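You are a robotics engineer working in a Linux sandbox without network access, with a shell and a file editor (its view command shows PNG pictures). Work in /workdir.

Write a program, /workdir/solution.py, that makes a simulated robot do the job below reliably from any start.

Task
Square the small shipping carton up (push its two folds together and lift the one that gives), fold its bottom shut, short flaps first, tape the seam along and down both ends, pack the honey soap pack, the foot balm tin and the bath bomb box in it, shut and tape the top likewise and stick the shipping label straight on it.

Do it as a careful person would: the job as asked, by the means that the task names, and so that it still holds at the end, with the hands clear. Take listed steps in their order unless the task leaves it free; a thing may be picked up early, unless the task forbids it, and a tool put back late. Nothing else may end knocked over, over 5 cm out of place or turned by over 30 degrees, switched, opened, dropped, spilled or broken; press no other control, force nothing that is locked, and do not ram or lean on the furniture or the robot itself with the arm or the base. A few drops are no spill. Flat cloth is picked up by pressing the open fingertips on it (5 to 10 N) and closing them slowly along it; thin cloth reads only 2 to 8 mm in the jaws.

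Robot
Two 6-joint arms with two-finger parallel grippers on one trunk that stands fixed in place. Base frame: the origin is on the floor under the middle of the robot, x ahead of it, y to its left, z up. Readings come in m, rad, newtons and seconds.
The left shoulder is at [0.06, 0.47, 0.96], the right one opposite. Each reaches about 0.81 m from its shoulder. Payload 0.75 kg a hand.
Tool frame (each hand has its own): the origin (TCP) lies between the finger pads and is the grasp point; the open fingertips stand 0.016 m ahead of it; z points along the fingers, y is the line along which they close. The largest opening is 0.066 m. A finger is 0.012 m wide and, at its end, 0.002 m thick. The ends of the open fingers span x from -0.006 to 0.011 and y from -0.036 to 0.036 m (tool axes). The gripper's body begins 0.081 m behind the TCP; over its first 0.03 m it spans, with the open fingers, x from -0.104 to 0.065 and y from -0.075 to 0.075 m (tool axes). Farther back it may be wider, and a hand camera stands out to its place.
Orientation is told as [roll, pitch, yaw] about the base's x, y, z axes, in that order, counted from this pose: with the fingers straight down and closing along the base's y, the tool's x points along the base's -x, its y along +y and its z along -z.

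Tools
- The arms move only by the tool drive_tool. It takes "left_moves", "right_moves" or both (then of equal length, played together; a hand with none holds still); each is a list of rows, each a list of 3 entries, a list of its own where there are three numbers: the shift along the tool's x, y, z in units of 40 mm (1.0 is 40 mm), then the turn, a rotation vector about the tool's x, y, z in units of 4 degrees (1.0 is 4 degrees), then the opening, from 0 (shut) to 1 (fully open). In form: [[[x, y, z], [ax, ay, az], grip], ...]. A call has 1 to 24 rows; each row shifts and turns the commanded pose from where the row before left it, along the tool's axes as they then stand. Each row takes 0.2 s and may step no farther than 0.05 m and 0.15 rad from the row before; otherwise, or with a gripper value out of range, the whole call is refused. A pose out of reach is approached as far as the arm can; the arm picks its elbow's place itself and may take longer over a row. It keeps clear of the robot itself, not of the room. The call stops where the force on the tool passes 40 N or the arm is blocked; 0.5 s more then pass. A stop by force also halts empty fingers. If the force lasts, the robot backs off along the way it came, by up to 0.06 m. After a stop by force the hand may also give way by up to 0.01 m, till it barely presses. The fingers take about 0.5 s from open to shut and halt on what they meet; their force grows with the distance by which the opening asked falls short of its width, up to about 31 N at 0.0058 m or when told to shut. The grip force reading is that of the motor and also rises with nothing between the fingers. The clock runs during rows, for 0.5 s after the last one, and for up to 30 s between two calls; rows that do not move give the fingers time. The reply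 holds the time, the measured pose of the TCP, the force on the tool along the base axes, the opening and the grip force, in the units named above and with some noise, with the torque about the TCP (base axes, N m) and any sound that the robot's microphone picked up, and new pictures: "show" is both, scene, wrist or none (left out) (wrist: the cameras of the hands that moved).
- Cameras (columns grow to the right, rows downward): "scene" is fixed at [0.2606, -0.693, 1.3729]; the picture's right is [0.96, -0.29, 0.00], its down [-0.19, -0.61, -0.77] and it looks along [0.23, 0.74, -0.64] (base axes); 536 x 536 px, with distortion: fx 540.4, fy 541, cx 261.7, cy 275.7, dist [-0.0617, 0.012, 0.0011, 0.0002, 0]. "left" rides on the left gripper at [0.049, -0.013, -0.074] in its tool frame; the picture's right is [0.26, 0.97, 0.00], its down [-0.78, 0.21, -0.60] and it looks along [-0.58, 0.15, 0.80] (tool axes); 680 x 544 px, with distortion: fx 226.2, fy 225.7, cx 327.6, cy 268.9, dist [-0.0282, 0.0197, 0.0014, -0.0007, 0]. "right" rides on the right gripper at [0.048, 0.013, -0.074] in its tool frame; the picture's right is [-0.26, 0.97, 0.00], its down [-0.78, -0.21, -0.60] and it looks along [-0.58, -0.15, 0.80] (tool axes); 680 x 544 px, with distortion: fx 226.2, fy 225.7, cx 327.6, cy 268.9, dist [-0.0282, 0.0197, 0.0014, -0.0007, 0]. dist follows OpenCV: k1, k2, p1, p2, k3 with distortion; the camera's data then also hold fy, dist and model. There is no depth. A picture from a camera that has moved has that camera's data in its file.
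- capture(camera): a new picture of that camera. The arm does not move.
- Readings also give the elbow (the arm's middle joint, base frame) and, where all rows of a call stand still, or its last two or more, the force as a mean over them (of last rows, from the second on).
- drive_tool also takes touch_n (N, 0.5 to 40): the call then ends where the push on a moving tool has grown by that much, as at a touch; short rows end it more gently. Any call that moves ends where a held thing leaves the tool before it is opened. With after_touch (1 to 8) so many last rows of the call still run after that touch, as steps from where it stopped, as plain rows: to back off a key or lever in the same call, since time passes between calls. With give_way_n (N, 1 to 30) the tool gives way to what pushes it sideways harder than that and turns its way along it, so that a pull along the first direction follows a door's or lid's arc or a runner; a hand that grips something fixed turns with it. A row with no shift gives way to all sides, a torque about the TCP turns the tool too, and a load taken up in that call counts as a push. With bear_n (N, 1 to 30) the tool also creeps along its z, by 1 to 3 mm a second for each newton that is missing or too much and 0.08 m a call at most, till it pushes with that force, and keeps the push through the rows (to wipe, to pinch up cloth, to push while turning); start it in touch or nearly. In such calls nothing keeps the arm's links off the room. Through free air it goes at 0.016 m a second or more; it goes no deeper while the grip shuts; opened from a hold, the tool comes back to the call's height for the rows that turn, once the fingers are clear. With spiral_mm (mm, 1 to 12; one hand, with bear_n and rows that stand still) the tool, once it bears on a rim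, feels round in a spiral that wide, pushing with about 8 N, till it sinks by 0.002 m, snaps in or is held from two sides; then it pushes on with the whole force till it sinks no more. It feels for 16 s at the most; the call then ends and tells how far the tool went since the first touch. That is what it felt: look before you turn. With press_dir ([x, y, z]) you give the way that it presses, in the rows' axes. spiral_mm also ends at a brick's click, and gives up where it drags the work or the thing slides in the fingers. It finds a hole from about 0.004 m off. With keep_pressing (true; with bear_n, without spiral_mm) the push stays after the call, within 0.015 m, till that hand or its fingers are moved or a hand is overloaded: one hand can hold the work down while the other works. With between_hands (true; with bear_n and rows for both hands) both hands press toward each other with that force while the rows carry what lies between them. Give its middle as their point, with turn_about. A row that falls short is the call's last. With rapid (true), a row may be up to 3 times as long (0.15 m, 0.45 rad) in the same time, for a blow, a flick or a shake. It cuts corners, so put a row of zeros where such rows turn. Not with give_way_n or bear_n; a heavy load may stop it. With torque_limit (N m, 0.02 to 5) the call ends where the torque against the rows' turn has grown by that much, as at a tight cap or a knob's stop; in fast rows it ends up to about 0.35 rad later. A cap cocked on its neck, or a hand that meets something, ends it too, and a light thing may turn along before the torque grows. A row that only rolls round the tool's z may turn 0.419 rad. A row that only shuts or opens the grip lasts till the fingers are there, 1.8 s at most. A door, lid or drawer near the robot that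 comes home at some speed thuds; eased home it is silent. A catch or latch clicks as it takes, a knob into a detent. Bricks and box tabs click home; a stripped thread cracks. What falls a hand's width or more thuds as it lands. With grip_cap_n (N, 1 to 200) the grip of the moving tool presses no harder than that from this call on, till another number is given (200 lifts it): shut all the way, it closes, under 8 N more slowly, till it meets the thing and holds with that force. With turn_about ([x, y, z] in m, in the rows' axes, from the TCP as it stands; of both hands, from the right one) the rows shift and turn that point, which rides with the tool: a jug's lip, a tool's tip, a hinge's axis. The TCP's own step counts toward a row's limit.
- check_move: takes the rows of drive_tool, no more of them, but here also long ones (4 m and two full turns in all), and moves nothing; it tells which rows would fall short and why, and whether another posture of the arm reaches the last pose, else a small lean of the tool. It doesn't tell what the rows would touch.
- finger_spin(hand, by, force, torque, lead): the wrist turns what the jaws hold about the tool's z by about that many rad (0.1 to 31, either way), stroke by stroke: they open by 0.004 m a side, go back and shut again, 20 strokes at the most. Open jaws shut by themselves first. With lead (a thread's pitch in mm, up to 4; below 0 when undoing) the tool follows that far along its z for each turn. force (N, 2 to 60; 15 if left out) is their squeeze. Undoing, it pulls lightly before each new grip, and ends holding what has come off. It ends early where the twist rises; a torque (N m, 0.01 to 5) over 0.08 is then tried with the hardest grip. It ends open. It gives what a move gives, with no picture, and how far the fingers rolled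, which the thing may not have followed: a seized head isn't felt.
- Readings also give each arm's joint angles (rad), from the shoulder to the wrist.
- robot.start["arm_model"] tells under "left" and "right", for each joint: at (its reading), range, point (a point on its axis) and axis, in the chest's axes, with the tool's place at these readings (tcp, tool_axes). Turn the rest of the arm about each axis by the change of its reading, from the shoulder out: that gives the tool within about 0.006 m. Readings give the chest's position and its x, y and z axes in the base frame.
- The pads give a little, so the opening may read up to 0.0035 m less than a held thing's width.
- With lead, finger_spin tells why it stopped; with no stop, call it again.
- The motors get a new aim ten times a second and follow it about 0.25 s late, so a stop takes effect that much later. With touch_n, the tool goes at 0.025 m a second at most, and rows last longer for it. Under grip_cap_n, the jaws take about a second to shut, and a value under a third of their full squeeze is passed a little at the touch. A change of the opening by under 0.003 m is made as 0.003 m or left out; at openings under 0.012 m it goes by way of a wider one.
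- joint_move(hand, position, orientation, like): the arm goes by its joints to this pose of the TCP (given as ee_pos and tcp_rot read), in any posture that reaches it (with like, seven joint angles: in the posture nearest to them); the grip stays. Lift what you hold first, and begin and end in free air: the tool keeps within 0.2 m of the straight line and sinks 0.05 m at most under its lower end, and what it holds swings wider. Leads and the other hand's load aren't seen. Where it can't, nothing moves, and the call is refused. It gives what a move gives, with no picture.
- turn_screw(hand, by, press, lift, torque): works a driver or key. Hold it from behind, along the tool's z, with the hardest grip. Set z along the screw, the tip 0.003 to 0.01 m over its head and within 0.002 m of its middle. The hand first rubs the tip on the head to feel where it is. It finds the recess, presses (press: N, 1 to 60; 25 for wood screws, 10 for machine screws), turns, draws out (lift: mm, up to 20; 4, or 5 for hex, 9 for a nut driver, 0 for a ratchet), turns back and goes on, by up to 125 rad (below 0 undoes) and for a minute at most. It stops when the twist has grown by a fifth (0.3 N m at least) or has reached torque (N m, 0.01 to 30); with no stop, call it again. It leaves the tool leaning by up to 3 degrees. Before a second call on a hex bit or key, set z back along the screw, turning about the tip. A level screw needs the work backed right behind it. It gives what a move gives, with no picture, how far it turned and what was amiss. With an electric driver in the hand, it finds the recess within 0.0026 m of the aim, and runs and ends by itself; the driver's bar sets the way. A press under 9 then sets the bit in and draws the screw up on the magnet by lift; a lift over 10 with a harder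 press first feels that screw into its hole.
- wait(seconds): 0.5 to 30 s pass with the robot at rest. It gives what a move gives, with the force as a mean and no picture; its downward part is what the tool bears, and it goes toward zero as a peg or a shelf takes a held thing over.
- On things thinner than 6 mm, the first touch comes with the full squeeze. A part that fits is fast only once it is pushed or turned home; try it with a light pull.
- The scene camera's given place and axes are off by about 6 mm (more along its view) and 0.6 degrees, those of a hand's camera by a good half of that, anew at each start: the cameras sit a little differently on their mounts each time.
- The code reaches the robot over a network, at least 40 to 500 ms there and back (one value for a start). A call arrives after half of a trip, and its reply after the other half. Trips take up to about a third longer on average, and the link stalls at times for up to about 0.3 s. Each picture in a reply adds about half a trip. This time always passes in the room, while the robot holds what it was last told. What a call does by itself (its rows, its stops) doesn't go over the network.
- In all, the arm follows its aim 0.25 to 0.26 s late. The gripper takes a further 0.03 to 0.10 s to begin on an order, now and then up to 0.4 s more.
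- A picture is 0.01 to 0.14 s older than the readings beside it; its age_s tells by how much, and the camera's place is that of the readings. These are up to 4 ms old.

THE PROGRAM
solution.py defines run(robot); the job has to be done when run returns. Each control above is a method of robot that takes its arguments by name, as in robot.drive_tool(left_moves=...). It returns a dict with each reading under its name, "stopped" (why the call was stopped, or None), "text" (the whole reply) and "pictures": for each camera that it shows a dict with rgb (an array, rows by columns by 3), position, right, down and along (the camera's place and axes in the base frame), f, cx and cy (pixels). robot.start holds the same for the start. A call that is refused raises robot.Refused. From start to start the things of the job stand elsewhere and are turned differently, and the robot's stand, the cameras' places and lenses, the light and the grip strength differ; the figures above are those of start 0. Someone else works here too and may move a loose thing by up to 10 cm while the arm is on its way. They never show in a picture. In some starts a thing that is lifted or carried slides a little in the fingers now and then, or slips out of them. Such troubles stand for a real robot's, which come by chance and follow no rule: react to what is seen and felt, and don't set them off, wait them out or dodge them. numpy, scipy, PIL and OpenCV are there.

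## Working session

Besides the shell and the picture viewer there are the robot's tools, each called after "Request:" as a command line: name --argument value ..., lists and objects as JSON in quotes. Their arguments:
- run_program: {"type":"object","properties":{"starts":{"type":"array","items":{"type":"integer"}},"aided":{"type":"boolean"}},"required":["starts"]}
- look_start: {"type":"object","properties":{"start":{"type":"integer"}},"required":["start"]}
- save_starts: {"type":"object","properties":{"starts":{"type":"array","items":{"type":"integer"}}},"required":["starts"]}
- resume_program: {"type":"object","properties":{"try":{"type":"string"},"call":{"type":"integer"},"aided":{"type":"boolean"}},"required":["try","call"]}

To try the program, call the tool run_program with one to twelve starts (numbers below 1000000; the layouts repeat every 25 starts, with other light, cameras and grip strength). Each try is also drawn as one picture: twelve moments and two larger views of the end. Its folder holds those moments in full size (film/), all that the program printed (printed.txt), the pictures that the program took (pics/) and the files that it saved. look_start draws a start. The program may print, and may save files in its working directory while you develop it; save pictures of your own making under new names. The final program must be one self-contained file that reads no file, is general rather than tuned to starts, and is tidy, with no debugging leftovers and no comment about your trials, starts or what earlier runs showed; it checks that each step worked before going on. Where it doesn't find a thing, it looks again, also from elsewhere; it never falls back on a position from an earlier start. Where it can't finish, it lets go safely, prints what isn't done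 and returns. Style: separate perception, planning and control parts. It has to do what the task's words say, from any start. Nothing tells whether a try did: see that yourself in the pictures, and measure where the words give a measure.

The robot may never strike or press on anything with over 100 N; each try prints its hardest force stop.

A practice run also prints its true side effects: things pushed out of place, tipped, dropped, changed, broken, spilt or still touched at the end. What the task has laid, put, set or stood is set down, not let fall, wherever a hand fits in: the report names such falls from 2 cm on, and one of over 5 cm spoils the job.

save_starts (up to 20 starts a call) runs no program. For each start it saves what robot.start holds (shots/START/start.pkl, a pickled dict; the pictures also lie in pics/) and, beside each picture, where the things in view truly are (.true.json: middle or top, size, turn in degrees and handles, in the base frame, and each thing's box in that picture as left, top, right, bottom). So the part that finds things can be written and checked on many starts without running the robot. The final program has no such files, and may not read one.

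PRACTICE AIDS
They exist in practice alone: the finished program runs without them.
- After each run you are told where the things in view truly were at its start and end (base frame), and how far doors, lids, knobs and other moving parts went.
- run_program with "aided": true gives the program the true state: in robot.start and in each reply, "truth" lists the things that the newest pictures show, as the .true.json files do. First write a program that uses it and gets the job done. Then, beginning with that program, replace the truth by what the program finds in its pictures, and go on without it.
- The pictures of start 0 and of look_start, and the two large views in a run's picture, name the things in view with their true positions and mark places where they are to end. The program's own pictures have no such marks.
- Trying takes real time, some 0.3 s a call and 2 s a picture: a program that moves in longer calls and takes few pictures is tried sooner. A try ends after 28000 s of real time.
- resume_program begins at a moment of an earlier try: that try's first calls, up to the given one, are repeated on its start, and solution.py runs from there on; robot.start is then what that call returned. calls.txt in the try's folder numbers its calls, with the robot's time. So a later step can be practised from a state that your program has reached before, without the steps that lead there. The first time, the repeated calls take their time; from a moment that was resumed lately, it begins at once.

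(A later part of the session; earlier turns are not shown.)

```bash
cd /workdir && cut -c1-220 runs/061_start2/log.txt | head -120; echo ------; cut -c1-220 runs/061_start0/log.txt | head -120
```

```text
== 0 find the things #0 t0 cpu1
   carton [445 -221 747] az-90.2 [1 1 -0 0 1] err[0 -1 1]~1 true fold 2.0 [0 0 ? 0] [0 0 ? 0] yaw -90.0 tilt 0
   honey soa [461 181 754] 15 err[-0 -0 0] yaw 15.0 tilt 0
   bath bomb [329 103 761] 31 err[-0 -0 0] yaw 121.0 tilt 0
   label [584 125 815] -0 err[-1 -0 0] yaw -90.0 tilt 0
   foot balm [426 86 755] -4 err[0 -0 -1] yaw -16.0 tilt 0
   tape gun [479 -553 769] 5
   edge 0.28 leaflet [798 -221 740] offsets [-0.  -0.1  0.   0.5 -0.5 -0.5 -0.9 -0.2 -0.1  2.1  1.1 -0.7] seal [440 -40] -35 pack [400 140] -7
== 1 square the carton up #65 t98 cpu7
  confirm #73 t111 carton [445 -221 747] az-90.1 [1 1 -0 0 1] err[-0 -1 0]~2 true fold 2.0 [0 0 ? 0] [0 0 -0 0] yaw -90.0 tilt 0 agree 0.97 0s
  ready for bring_to #75 right room 12 to [440 -160 747] -80
    drag:205 #76 R[445 -220 767] lag[-1 -1 -2] a0.3 w65.9 F[-1 -0 5]
    press [0 0 2] #78 R[445 -220 767] lag[-0 -1 -0] a0.3 w65.9 F[2 3 4]
    drag:208 #79 R[440 -160 767] lag[-0 -0 -0] a0.1 w65.9 F[-2 -3 7]
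    drag:209 #80 R[439 -156 819] lag[1 -4 -2] a0.7 w65.9 F[0 1 -1]
  locate #88 t131 carton [439 -164 747] az-81.6 [1 1 -0 0 1] err[-1 -1 1]~1 true fold 2.0 [0 0 ? 0] [0 0 ? 0] yaw -82.0 tilt 0 agree 0.96 0s
  confirm #96 t139 foot balm [426 85 755] -4 err[-0 -1 -1] yaw -16.0 tilt 0 agree 0.88 0s
  ready for take #97 left room 12 to [370 400 758] 167
    take:153 #98 L[425 85 772] lag[0 1 0] a0.2 w65.9 F[1 -0 1]
    take:154 #99 L[424 85 770] lag[1 0 2] a0.3 w52.5 F[-0 0 3]
    move_good:172 #100 L[372 399 833] lag[-2 1 -1] a0.1 w52.5 F[2 -1 -2]
    move_good:175 #102 L[369 401 772] lag[1 -1 2] a0.2 w52.5 F[0 -1 0]
    let_go:165 #103 L[368 401 771] lag[2 -1 3] a0.4 w60.5 F[-0 -1 1]
    move_good:177 #104 L[369 401 850] lag[1 -1 2] a0.2 w60.5 F[0 -1 -1]
  locate #112 t164 foot balm [370 401 755] 168 err[1 1 -1] yaw -26.0 tilt 0 agree 0.78 0s
  confirm #125 t180 carton [440 -164 747] az-81.9 [1 1 -0 0 1] err[0 -1 0]~2 true fold 2.0 [0 0 -0 0] [0 0 -0 0] yaw -82.0 tilt 0 agree 0.95 0s
  ready for open_out #131 right room 12 
    open_out:33 #132 R[470 -373 760] lag[0 0 -1] a0.3 w65.9 F[-2 -0 1] L[411 40 757] lag[0 -0 0] a0.2 w65.9 F[-1 1 1]
    press [0 0 -1] [0 0 -2] #134 L[412 40 757] lag[-1 -1 -0] a0.2 w65.9 F[0 0 8] R[470 -373 756] lag[-0 1 0] a0.3 w65.9 F[-3 0 9]
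    open_out:36 #136 R[470 -375 807] lag[0 0 0] a0.3 w65.9 F[-2 0 0] L[407 29 756] lag[5 6 1] a0.6 w65.9 F[-3 -1 9]
    open_out:37 #137 L[411 41 792] lag[0 -1 -0] a0.2 w65.9 F[2 -3 -1] R[473 -376 848] lag[-2 1 -1] a0.5 w65.9 F[0 -1 -2]
  locate #145 t210 carton [438 -158 770] az-81.6 [19 2 0 0 2] err[-0 -0 0]~2 true fold 20.0 [0 0 0 0] [0 0 ? 0] yaw -82.0 tilt 0 agree 0.93 0s
  confirm #151 t216 bath bomb [329 103 761] 30 err[-0 -0 0] yaw 121.0 tilt 0 agree 0.82 0s
  ready for take #154 left room 12 to [445 375 763] 166
    take:153 #155 L[329 102 785] lag[-1 1 -2] a0.4 w65.9 F[0 -1 1]
    take:154 #156 L[329 102 784] lag[-0 0 -1] a0.4 w51.2 F[0 0 6]
    move_good:172 #157 L[444 375 842] lag[1 -0 1] a0.1 w51.2 F[-3 -0 -0]
    move_good:175 #158 L[446 375 786] lag[-1 -0 -1] a0.2 w51.2 F[1 1 -0]
    let_go:165 #159 L[445 376 785] lag[-0 -1 0] a0.2 w59.2 F[1 -0 -0]
    move_good:177 #160 L[446 375 864] lag[-1 -0 -1] a0.4 w59.2 F[-0 0 -1]
  locate #168 t242 bath bomb [445 375 761] 166 err[1 -0 -0] yaw 77.0 tilt 0 agree 0.94 0s
  confirm #181 t257 carton [439 -158 770] az-81.8 [19 2 0 0 2] err[0 -1 0]~1 true fold 20.0 [0 0 0 0] [0 0 0 0] yaw -82.0 tilt 0 agree 0.90 0s
  ready for bend #187 right room 12 
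    bend:45 #188 R[462 -327 803] lag[1 -1 1] a0.4 w65.9 F[1 0 -0] L[409 43 756] lag[1 -1 1] a0.5 w65.9 F[-4 4 5]
    press [0 0 0] #189 L[410 44 756] lag[1 -1 1] a0.4 w65.9 F[-2 4 10]
    bend:49 #190 R[452 -259 867] lag[2 -4 1] a0.8 w65.9 F[-0 -2 -1] L[411 42 756] lag[0 -4 1] a0.7 w65.9 F[-3 9 7]
    bend:50 #191 R[446 -178 904] lag[-5 8 -2] a0.4 w66.6 F[-2 -11 12] L[412 45 757] lag[-2 -2 -1] a1.2 w65.9 F[3 1 -2]
    bend:51 #192 L[394 160 917] lag[-1 2 -1] a0.4 w65.9 F[2 -1 -1]
    bend:52 #193 R[433 -114 954] lag[-0 1 -2] a0.3 w65.9 F[0 -0 -1]
  locate #201 t291 carton [409 46 780] az-84.0 [27 2 0 0 2] err[1 -1 0]~1 true fold 28.3 [0 0 0 0] [0 0 0 0] yaw -84.0 tilt 0 agree 0.91 0s
!! FAILED the work is out of reach make_way:121 < ready:135 < ready:78 < bend:42 < square_up:25 #201
== end #201 t291 cpu14
------
== 0 find the things #0 t0 cpu0
   carton [476 -143 747] az-96.4 [1 2 0 1 1] err[-6 -1 0]~2 true fold 2.0 [0 0 -0 0] [0 ? ? 0] yaw -96.0 tilt 0
   label [620 241 815] -8 err[-5 -2 0] yaw -98.0 tilt 0
   honey soa [416 127 754] 0 err[-6 -1 0] yaw -180.0 tilt 0
   bath bomb [509 257 761] 9 err[-5 -1 0] yaw 99.0 tilt 0
   foot balm [587 110 755] 10 err[-6 -1 -1] yaw -70.0 tilt 0
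   tape gun [586 -474 768] -11
   edge 0.32 leaflet [767 -63 740] offsets [ 0.7  0.5  0.  -1.3  0.9  4.   0.4 -0.  -0.1 -1.4  3.2  2.5] seal [460 -60] -37 pack [480 120] -30
== 1 square the carton up #65 t86 cpu9
  confirm #73 t99 carton [475 -144 746] az-96.1 [1 2 0 1 1] err[-6 -1 0]~2 true fold 2.0 [0 0 -0 0] [0 0 ? 0] yaw -96.0 tilt 0 agree 0.96 0s
  ready for bring_to #75 right room 12 to [480 -120 747] -100
    drag:205 #76 R[474 -143 767] lag[1 -1 -2] a0.4 w66.0 F[-1 -0 5]
    press [0 0 2] #78 R[473 -143 767] lag[2 -1 -0] a0.4 w66.0 F[2 0 4]
    drag:208 #79 R[479 -121 767] lag[1 1 -0] a0.4 w66.0 F[-3 -6 8]
    drag:209 #80 R[477 -118 817] lag[2 -3 -0] a0.4 w66.0 F[0 1 -1]
  locate #88 t115 carton [481 -124 746] az-98.8 [1 2 1 2 1] err[-6 -2 -0]~2 true fold 2.0 [0 0 -0 0] [? 0 -0 0] yaw -99.0 tilt 0 agree 0.97 0s
  confirm #95 t120 foot balm [587 110 755] 9 err[-6 -1 -1] yaw -70.0 tilt 0 agree 0.79 0s
  ready for take #96 left room 9 to [370 400 758] -163
    take:153 #97 L[579 108 769] lag[3 1 2] a0.5 w66.0 F[-1 1 0]
    take:154 #98 L[580 108 770] lag[2 1 1] a0.2 w52.5 F[-0 1 4]
    move_good:172 #100 L[365 397 832] lag[-0 1 -1] a0.5 w52.5 F[1 -1 -1]
    move_good:175 #103 L[364 399 773] lag[0 -1 0] a0.4 w52.5 F[0 -0 1]
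    let_go:165 #104 L[364 398 773] lag[1 1 0] a0.5 w60.3 F[-0 1 -1]
    move_good:177 #105 L[365 398 851] lag[-1 0 0] a0.2 w60.3 F[1 1 -2]
  locate #113 t146 foot balm [371 402 755] -158 err[-5 -0 -1] yaw -62.0 tilt 0 agree 0.66 0s
  confirm #125 t159 carton [480 -124 746] az-98.9 [1 2 1 2 1] err[-7 -2 0]~2 true fold 2.0 [0 0 -0 0] [0 0 -0 0] yaw -99.0 tilt 0 agree 0.90 0s
  ready for open_out #129 right room 12 
    open_out:33 #130 R[448 -333 757] lag[-0 0 1] a0.1 w66.0 F[-3 -0 2] L[512 81 756] lag[0 -2 1] a0.2 w66.0 F[-3 2 2]
    press [0 0 -1] [0 0 -1] #132 L[512 82 756] lag[-0 -3 0] a0.3 w66.0 F[-1 2 11] R[448 -332 757] lag[-0 -0 0] a0.2 w66.0 F[-3 -1 9]
    open_out:36 #134 R[446 -334 806] lag[1 0 2] a0.4 w66.0 F[1 1 -0] L[506 67 756] lag[5 7 0] a0.5 w66.0 F[-3 1 5]
    open_out:37 #135 L[513 79 793] lag[-1 0 -0] a0.1 w66.0 F[5 -2 -1] R[448 -334 847] lag[-1 -0 0] a0.2 w66.0 F[0 0 -1]
  locate #143 t183 carton [480 -120 769] az-99.2 [19 2 1 2 2] err[-6 -2 0]~1 true fold 19.7 [0 0 0 0] [? 0 -0 0] yaw -99.0 tilt 0 agree 0.97 0s
  confirm #151 t190 carton [480 -120 769] az-99.1 [19 2 1 2 2] err[-6 -2 0]~1 true fold 19.7 [? 0 0 0] [0 0 -0 0] yaw -99.0 tilt 0 agree 0.82 0s
  ready for bend #157 right room 12 
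    bend:45 #158 R[453 -289 804] lag[0 0 -0] a0.3 w66.0 F[1 0 0] L[512 82 756] lag[0 -2 1] a0.4 w66.0 F[-5 4 5]
    press [0 0 0] #159 L[512 82 756] lag[0 -2 1] a0.2 w66.0 F[-0 1 8]
    bend:49 #160 R[462 -222 869] lag[2 -2 -2] a0.4 w66.0 F[0 -2 -1] L[508 73 757] lag[3 2 0] a0.4 w66.0 F[-2 6 4]
    bend:50 #161 R[478 -138 900] lag[-0 6 2] a0.7 w66.0 F[-5 -9 11] L[510 77 757] lag[2 3 -1] a0.3 w66.0 F[-1 4 3]
    bend:51 #162 L[531 198 917] lag[1 1 -1] a0.5 w66.0 F[0 0 -2]
    bend:52 #163 R[487 -76 951] lag[0 0 1] a0.5 w66.0 F[-0 -0 -1]
  locate #171 t220 carton [495 -31 817] az-92.4 [75 2 2 2 2] err[-5 -2 1]~1 true fold 75.0 [0 0 0 1] [? 0 -0 0] yaw -92.0 tilt 0 agree 0.91 1s
== 2 stand it up #171 t220 cpu15
!! FAILED the work is out of reach make_way:121 < ready:135 < ready:78 < take:151 < move_good:170 < park:187 < make_way:126 < ready:135 < ready:78 < stand_up:66 #171
== end #171 t220 cpu16
```

```bash
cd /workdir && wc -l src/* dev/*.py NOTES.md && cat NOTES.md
```

```text
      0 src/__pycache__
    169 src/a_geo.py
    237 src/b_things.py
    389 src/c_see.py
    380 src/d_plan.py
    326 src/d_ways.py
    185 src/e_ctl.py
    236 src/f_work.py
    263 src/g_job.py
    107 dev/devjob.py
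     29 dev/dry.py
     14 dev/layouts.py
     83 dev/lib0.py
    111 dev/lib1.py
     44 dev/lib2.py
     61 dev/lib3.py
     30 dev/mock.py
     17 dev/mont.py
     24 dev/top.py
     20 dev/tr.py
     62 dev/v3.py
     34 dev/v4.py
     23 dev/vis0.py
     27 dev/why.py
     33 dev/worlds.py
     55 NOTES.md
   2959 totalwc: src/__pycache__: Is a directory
```

```bash
cd /workdir; cat src/a_geo.py src/b_things.py
```

```text
import copy
import itertools

import cv2
import numpy as np
from scipy.spatial import ConvexHull
from scipy.spatial.transform import Rotation

# ======================================================================
# Geometry and arm kinematics
# ======================================================================

X, Y, Z = np.eye(3)
DEG = np.pi / 180
HANDS = ("left", "right")
OTHER = {"left": "right", "right": "left"}
SIDE = {"left": -1, "right": 1}
SHOULDER = {"left": np.array([0.06, 0.47, 0.96]), "right": np.array([0.06, -0.47, 0.96])}
JOINT_MIN = np.array([-3.054, -1.815, 0.035, -3.054, -1.832, -3.054])
JOINT_MAX = np.array([3.054, 1.221, 3.106, 3.054, 2.199, 3.054])
UPPER_ARM = np.array([0.0596, 0.0, 0.3])
FOREARM = 0.3
REACH = np.linalg.norm(UPPER_ARM) + FOREARM
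HAND_LENGTH = 0.2
FINGERS_DOWN = np.diag([-1.0, 1.0, -1.0])
TIP = 0.016
OPEN = 0.066


class Failed(Exception):
    """A step of the job could not be done."""


def unit(v):
    v = np.asarray(v, float)
    return v / np.linalg.norm(v)


def cross(a, b):
    return np.array([a[1] * b[2] - a[2] * b[1], a[2] * b[0] - a[0] * b[2], a[0] * b[1] - a[1] * b[0]])


def turn(vector):
    return cv2.Rodrigues(np.asarray(vector, float))[0]


def turn_vector(matrix):
    return Rotation.from_matrix(matrix).as_rotvec()


def about_y(a):
    c, s = np.cos(a), np.sin(a)
    return np.array([[c, 0, s], [0, 1.0, 0], [-s, 0, c]])


def about_z(a):
    c, s = np.cos(a), np.sin(a)
    return np.array([[c, -s, 0], [s, c, 0], [0, 0, 1.0]])


def heading(azimuth):
    return np.array([np.cos(azimuth * DEG), np.sin(azimuth * DEG), 0.0])


def azimuth_of(v):
    return np.arctan2(v[1], v[0]) / DEG


def wrap(angle, period=360.0):
    return (angle + period / 2) % period - period / 2


def axes(z, x):
    """Tool axes with the fingers along z and the hand camera toward x."""
    z = unit(z)
    x = unit(x - z * (x @ z))
    return np.stack([x, cross(z, x), z], 1)


def aim(azimuth, elevation, roll=0.0):
    """Tool axes pointing along an azimuth, so many degrees below the horizon."""
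    return about_z(azimuth * DEG) @ about_y((90 + elevation) * DEG) @ about_z(roll * DEG)


class Linkage:
    """An arm's kinematics; the errors are those of its joint zeros and of its shoulder's place and tilt."""

    def __init__(self, hand, errors=np.zeros(12)):
        self.side = SIDE[hand]
        self.zero, self.shoulder, self.tilt = errors[:6].copy(), SHOULDER[hand] + errors[6:9], turn(errors[9:12])

    def chain(self, q):
        """Points on the six joint axes, the axes, and the TCP's place and axes."""
        s, q = self.side, q + self.zero
        waist = self.tilt @ about_z(s * q[0])
        forearm = waist @ about_y(q[1] + q[2])
        rolled = forearm @ about_z(s * q[3])
        pitched = rolled @ about_y(q[4])
        elbow = self.shoulder + waist @ about_y(q[1]) @ UPPER_ARM
        wrist = elbow + FOREARM * forearm[:, 2]
        points = np.array([self.shoulder, self.shoulder, elbow, wrist, wrist, wrist])
        lines = np.array([s * waist[:, 2], waist[:, 1], waist[:, 1], s * forearm[:, 2], rolled[:, 1], s * pitched[:, 2]])
        return points, lines, wrist + HAND_LENGTH * pitched[:, 2], pitched @ about_z(s * q[5])

    def forward(self, q):
        return Pose(*self.chain(q)[2:])

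    def slack(self, pose):
        """How much farther the arm could stretch than a pose needs."""
        return REACH - np.linalg.norm(pose.p - HAND_LENGTH * pose.R[:, 2] - self.shoulder)

    def postures(self, pose):
        """The joint angles for a pose with the wrist bent either way, within their ranges or not."""
        s, w = self.side, (pose.p - HAND_LENGTH * pose.R[:, 2] - self.shoulder) @ self.tilt
        upper, offset = np.hypot(UPPER_ARM[0], UPPER_ARM[2]), np.arctan2(UPPER_ARM[0], UPPER_ARM[2])
        c = (w @ w - upper ** 2 - FOREARM ** 2) / (2 * upper * FOREARM)
        if abs(c) > 1:
            return []
        bend, waist = np.arccos(c), np.arctan2(w[1], w[0])
        shoulder = (np.arctan2(np.hypot(w[0], w[1]), w[2]) - offset
                    - np.arctan2(FOREARM * np.sin(bend), upper + FOREARM * c))
        M = (self.tilt @ about_z(waist) @ about_y(shoulder + bend + offset)).T @ pose.R
        return [np.array([s * waist, shoulder, bend + offset, s * np.arctan2(k * M[1, 2], k * M[0, 2]),
                          k * np.arctan2(np.hypot(M[0, 2], M[1, 2]), M[2, 2]),
                          s * np.arctan2(k * M[2, 1], -k * M[2, 0])]) - self.zero for k in (1, -1)]

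    def nearest(self, pose, near):
        found = [q for q in self.postures(pose) if (q >= JOINT_MIN).all() and (q <= JOINT_MAX).all()]
        return min(found, key=lambda q: np.abs(q - near).sum()) if found else None


class Pose:
    """An aim for one hand: TCP place and axes, opening (m) and the force it is to push with."""

    def __init__(self, p, R, width=None, push=(0, 0, 0)):
        self.p, self.R = np.array(p, float), np.array(R, float)
        self.width, self.push = width, np.array(push, float)

    def but(self, shift=(0, 0, 0), width=None, push=None):
        return Pose(self.p + shift, self.R, self.width if width is None else width,
                    self.push if push is None else push)

    def back(self, distance):
        return self.but(-distance * self.R[:, 2])

    def turned(self, centre, vector, shift=(0, 0, 0)):
        Q = turn(vector)
        return Pose(centre + shift + Q @ (self.p - centre), Q @ self.R, self.width, Q @ self.push)

    def carried(self, start, end):
        """The pose after something that it rides on has gone from one place and axes to another."""
        Q = end.R @ start.R.T
        return Pose(end.p + Q @ (self.p - start.p), Q @ self.R, self.width, Q @ self.push)

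    def toward(self, other, f):
        R = self.R @ turn(turn_vector(self.R.T @ other.R) * f)
        width = self.width if other.width is None else self.width + (other.width - self.width) * f
        return Pose(self.p + (other.p - self.p) * f, R, width, self.push + (other.push - self.push) * f)

    @property
    def tip(self):
        return self.p + TIP * self.R[:, 2]


ORIGIN = Pose(np.zeros(3), np.eye(3))


def tip_at(point, R, width=None, push=(0, 0, 0)):
    return Pose(point - TIP * R[:, 2], R, width, push)
from a_geo import *

# ======================================================================
# The things of the job, as groups of blocks
# ======================================================================

TABLE = 0.74
CARD = 0.0035
LENGTH, WIDTH, FLAP = 0.22, 0.15, 0.076
RIGHT, LEFT, FAR, NEAR = range(4)
BENT, SPLAYED = 40, -38
HINGE_HEIGHT = np.array([0.0505, 0.0505, 0.047, 0.047])
CORNER_SIGNS = np.array(list(itertools.product((-1.0, 1.0), repeat=3)))
BLOCK_EDGES = np.array([(a, a + bit) for a in range(8) for bit in (1, 2, 4) if not a & bit])


def block(centre, *halves):
    """The eight corners of a block with these half edges."""
    return centre + CORNER_SIGNS @ np.array(halves)


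def box(x, y, z):
    """A block between these limits, given in mm."""
    low, high = np.array([x, y, z]).T / 1000
    return block((low + high) / 2, *np.diag(high - low) / 2)


def drum(x, y, radius, z):
    """An upright cylinder made of blocks, given in mm."""
    side = radius * np.tan(np.pi / 16)
    return [box((-radius, radius), (-side, side), z) @ about_z(k * np.pi / 8) + np.array([x, y, 0]) / 1000
            for k in range(8)]


class Thing:
    """A rigid thing with its place p and axes R."""

    def __init__(self, name, colours, shape, symmetry=360):
        self.name, self.colours, self.shape, self.symmetry = name, colours, np.array(shape), symmetry
        self.p, self.R = np.zeros(3), np.eye(3)
        self.step_axes = np.eye(3)

    def blocks(self):
        return self.p + self.shape @ self.R.T

    def bulk(self):
        """The space that the thing takes, which may be more than its coloured parts."""
        return self.p + GUN_BULK @ self.R.T if self.name == GUN.name else self.blocks()

    def at(self, p, R=None):
        twin = copy.copy(self)
        twin.p, twin.R = np.array(p, float), self.R if R is None else R
        return twin

    def moved(self, step):
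        return self.at(self.p + self.step_axes @ step[:3], turn(self.step_axes @ step[3:6]) @ self.R)

    def resting(self, level=TABLE):
        return self.at(self.p + (level - self.bulk()[..., 2].min()) * Z)

    def carried(self, start, end):
        """The thing after the hand that holds it has gone from one pose to another."""
        pose = Pose(self.p, self.R).carried(start, end)
        return self.at(pose.p, pose.R)

    @property
    def middle(self):
        return self.p

    @property
    def top(self):
        return self.blocks()[..., 2].max()

    def centred(self, place, R=None):
        """The thing with its middle above a place of the table."""
        twin = self.at(self.p, R)
        return twin.at(twin.p + np.append(place[:2] - twin.middle[:2], 0))


class Carton(Thing):
    """Four walls and eight flaps. Its x runs along the seam, its z toward the flaps that are worked on.

    The angles, in degrees, are the fold between the right and the near wall (90: square), the upper
    flaps and the lower flaps (0: in line with their wall, 90: shut).
    """

    def __init__(self):
        super().__init__("carton", ("card", "tape"), [], 180)
        self.angles = np.array([2.0] + [0.0] * 8)

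    def bent(self, index, value):
        twin = copy.copy(self)
        twin.angles = self.angles.copy()
        twin.angles[index] = value
        return twin

    def folded(self, side, angle):
        return self.bent(1 + np.asarray(side), angle)

    def flap(self, side):
        return self.angles[1 + np.asarray(side)]

    def moved(self, step):
        return super().moved(step).bent(slice(None), self.angles + step[6:] / DEG)

    @property
    def fold(self):
        return self.angles[0]

    @property
    def flat(self):
        return self.fold < 10

    @property
    def shut(self):
        return self.angles[1:5].min() > BENT

    @property
    def across(self):
        return self.R @ heading(self.fold)

    @property
    def middle(self):
        return self.p + WIDTH / 2 * self.across

    def wall(self, side):
        """The middle of a wall's inner face, the wall's direction and its outward normal."""
        seam, across = self.R[:, 0], self.across
        place, along = ((-WIDTH * across, seam), (WIDTH * across, -seam),
                        (LENGTH * seam, across), (-LENGTH * seam, -across))[side]
        return self.middle + place / 2, along, cross(along, self.R[:, 2])

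    def hinge(self, side):
        """The middle of an upper flap's hinge, the hinge's direction and the wall's outward normal."""
        place, along, out = self.wall(side)
        return place + out * CARD / 2 + HINGE_HEIGHT[side] * self.R[:, 2], along, out

    def flap_axes(self, side, angle):
        """The direction from an upper flap's hinge to its edge, and the normal of its outer face."""
        out, up, a = self.wall(side)[2], self.R[:, 2], angle * DEG
        return np.cos(a) * up - np.sin(a) * out, np.sin(a) * up + np.cos(a) * out

    def blocks(self):
        found = np.empty((3, 4, 8, 3))
        for side in range(4):
            place, along, out = self.wall(side)
            place, half = place + out * CARD / 2, (LENGTH if side < FAR else WIDTH) / 2
            found[0, side] = block(place, along * half, self.R[:, 2] * HINGE_HEIGHT[side], out * CARD / 2)
            for row, up in ((1, self.R[:, 2]), (2, -self.R[:, 2])):
                a = self.angles[4 * row - 3 + side] * DEG
                way = np.cos(a) * up - np.sin(a) * out
                found[row, side] = block(place + HINGE_HEIGHT[side] * up + way * FLAP / 2, along * (half - CARD),
                                         way * FLAP / 2, cross(along, way) * CARD / 2)
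        return found.reshape(12, 8, 3)

    def lying(self, place, azimuth):
        """The carton on its right wall, with the seam along an azimuth."""
        seam = heading(azimuth)
        return self.centred(place, np.stack([seam, Z, cross(seam, Z)], 1)).resting()

    def standing(self, place, azimuth):
        return self.centred(place, about_z(azimuth * DEG)).resting()

    def upended(self):
        """The square carton that lies on its worked flaps, told with the other flaps as the upper ones."""
        other = Carton().bent(slice(None), np.concatenate([[90], self.angles[5:], self.angles[1:5]]))
        return other.standing(self.middle, wrap(self.azimuth + 50, 180) - 50)

    def placed(self, place, azimuth):
        return self.centred(place, about_z((azimuth - self.azimuth) * DEG) @ self.R)

    @property
    def azimuth(self):
        return azimuth_of(self.R[:, 0])


SOAP = Thing("honey soap pack", ("yellow",), [box((-39, 39), (-24, 24), (-14, 13))], 180)
BOMB = Thing("bath bomb box", ("purple",), [box((-26, 26), (-26, 26), (-21, 21))], 90)
TIN = Thing("foot balm tin", ("green", "white"), drum(0, 0, 26.5, (-15.5, 15.5)), 0)
GOODS = (SOAP, TIN, BOMB)

# The label's x runs from its free end into the feeder.
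LABEL = Thing("label", ("white",), [box((-57, 57), (-38, 38), (-0.1, 0.1))], 180)
LABEL_LEVEL = TABLE + 0.075
FEEDER = Thing("feeder", (), [box((-33, 85), (-60, 60), (-75, 0)), box((-57, 57), (-38, 38), (-1, 1))])

# The tape gun's origin is in its roller; x runs from the handle to the nose, y toward the tape roll.
GUN = Thing("tape gun", ("blue", "tape"), drum(-107, 58, 50, (-24, 16)) + [box((-295, -169), (23, 42), (-15, 14))])
ROLL = Thing("tape roll", ("tape",), drum(0, 0, 50, (-24, 16)), 0)
ROLL_IN_GUN = np.array([-0.107, 0.058, 0.0])
GUN_BULK = np.array([box((-55, 12), (-12, 30), (-29, 29)), box((-175, -55), (-5, 108), (-29, 22)),
                     box((-295, -169), (23, 42), (-15, 14))])

LEAFLET = Thing("leaflet", ("white", "card", "tape"),
                [block(np.array([0, 0, 0.1325]), 0.21 * Y, np.array([0.07, 0, 0.1325]), np.array([0.001, 0, -0.0005]))], 0)

# The robot: a hand's body in tool axes, and the trunk with the arms' pedestals.
HAND_BODY = np.array([box((-22, 22), (-75, 75), (-90, -65)), box((40, 65), (-25, 25), (-88, -60)),
                      box((-108, -60), (-22, 22), (-125, -78)), box((-60, 40), (-20, 20), (-120, -80)),
                      box((-35, 35), (-35, 35), (-230, -90))])
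TRUNK = np.array([box((-200, 172), (-600, 600), (790, 835)), box((-60, 150), (380, 560), (835, 1000)),
                  box((-60, 150), (-560, -380), (835, 1000))])
TABLE_TOP = np.array([box((0, 2000), (-2000, 2000), (0, 1000 * TABLE))])
FINGER = np.array([box((-28, 28), (0, 22), (-65, -30)), box((-19, 19), (0, 13), (-30, -5)),
                   box((-9, 11), (0, 6), (-5, 16))])
NOTHING = np.zeros((0, 8, 3))


def finger_blocks(pose, tips=True):
    finger = (FINGER if tips else FINGER[:2]) + pose.width / 2 * Y
    return pose.p + np.concatenate([finger, finger * (1, -1, 1)]) @ pose.R.T


def body_blocks(linkage, q):
    """The hand's body and the forearm."""
    points, lines, p, R = linkage.chain(q)
    forearm = block((points[2] + points[3]) / 2, (points[3] - points[2]) * 0.55, 0.035 * lines[1],
                    0.035 * cross(lines[1], lines[3]))
    return np.concatenate([p + HAND_BODY @ R.T, forearm[None]])


def arm_blocks(linkage, q, width):
    return np.concatenate([body_blocks(linkage, q), finger_blocks(linkage.forward(q).but(width=width))])


def clearance(these, those, enough=0.05):
    """The least gap between two groups of blocks, below zero where they overlap."""
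    rough = np.maximum(these.min(1)[:, None] - those.max(1), those.min(1) - these.max(1)[:, None]).max(2)
    i, j = np.nonzero(rough < enough)
    if not len(i):
        return enough
    a, b = these[i], those[j]
    edges = np.concatenate([a[:, (4, 2, 1)] - a[:, :1], b[:, (4, 2, 1)] - b[:, :1]], 1)
    normals = np.cross(*(edges[:, k] for k in np.triu_indices(6, 1)))
    apart = np.abs(normals @ (a.mean(1) - b.mean(1))[..., None])[..., 0] - np.abs(normals @ edges.swapaxes(1, 2)).sum(2) / 2
    apart = (apart - 1e-12) / (np.linalg.norm(normals, axis=2) + 1e-12)
    return min(enough, np.maximum(apart.max(1), rough[i, j]).min())
```

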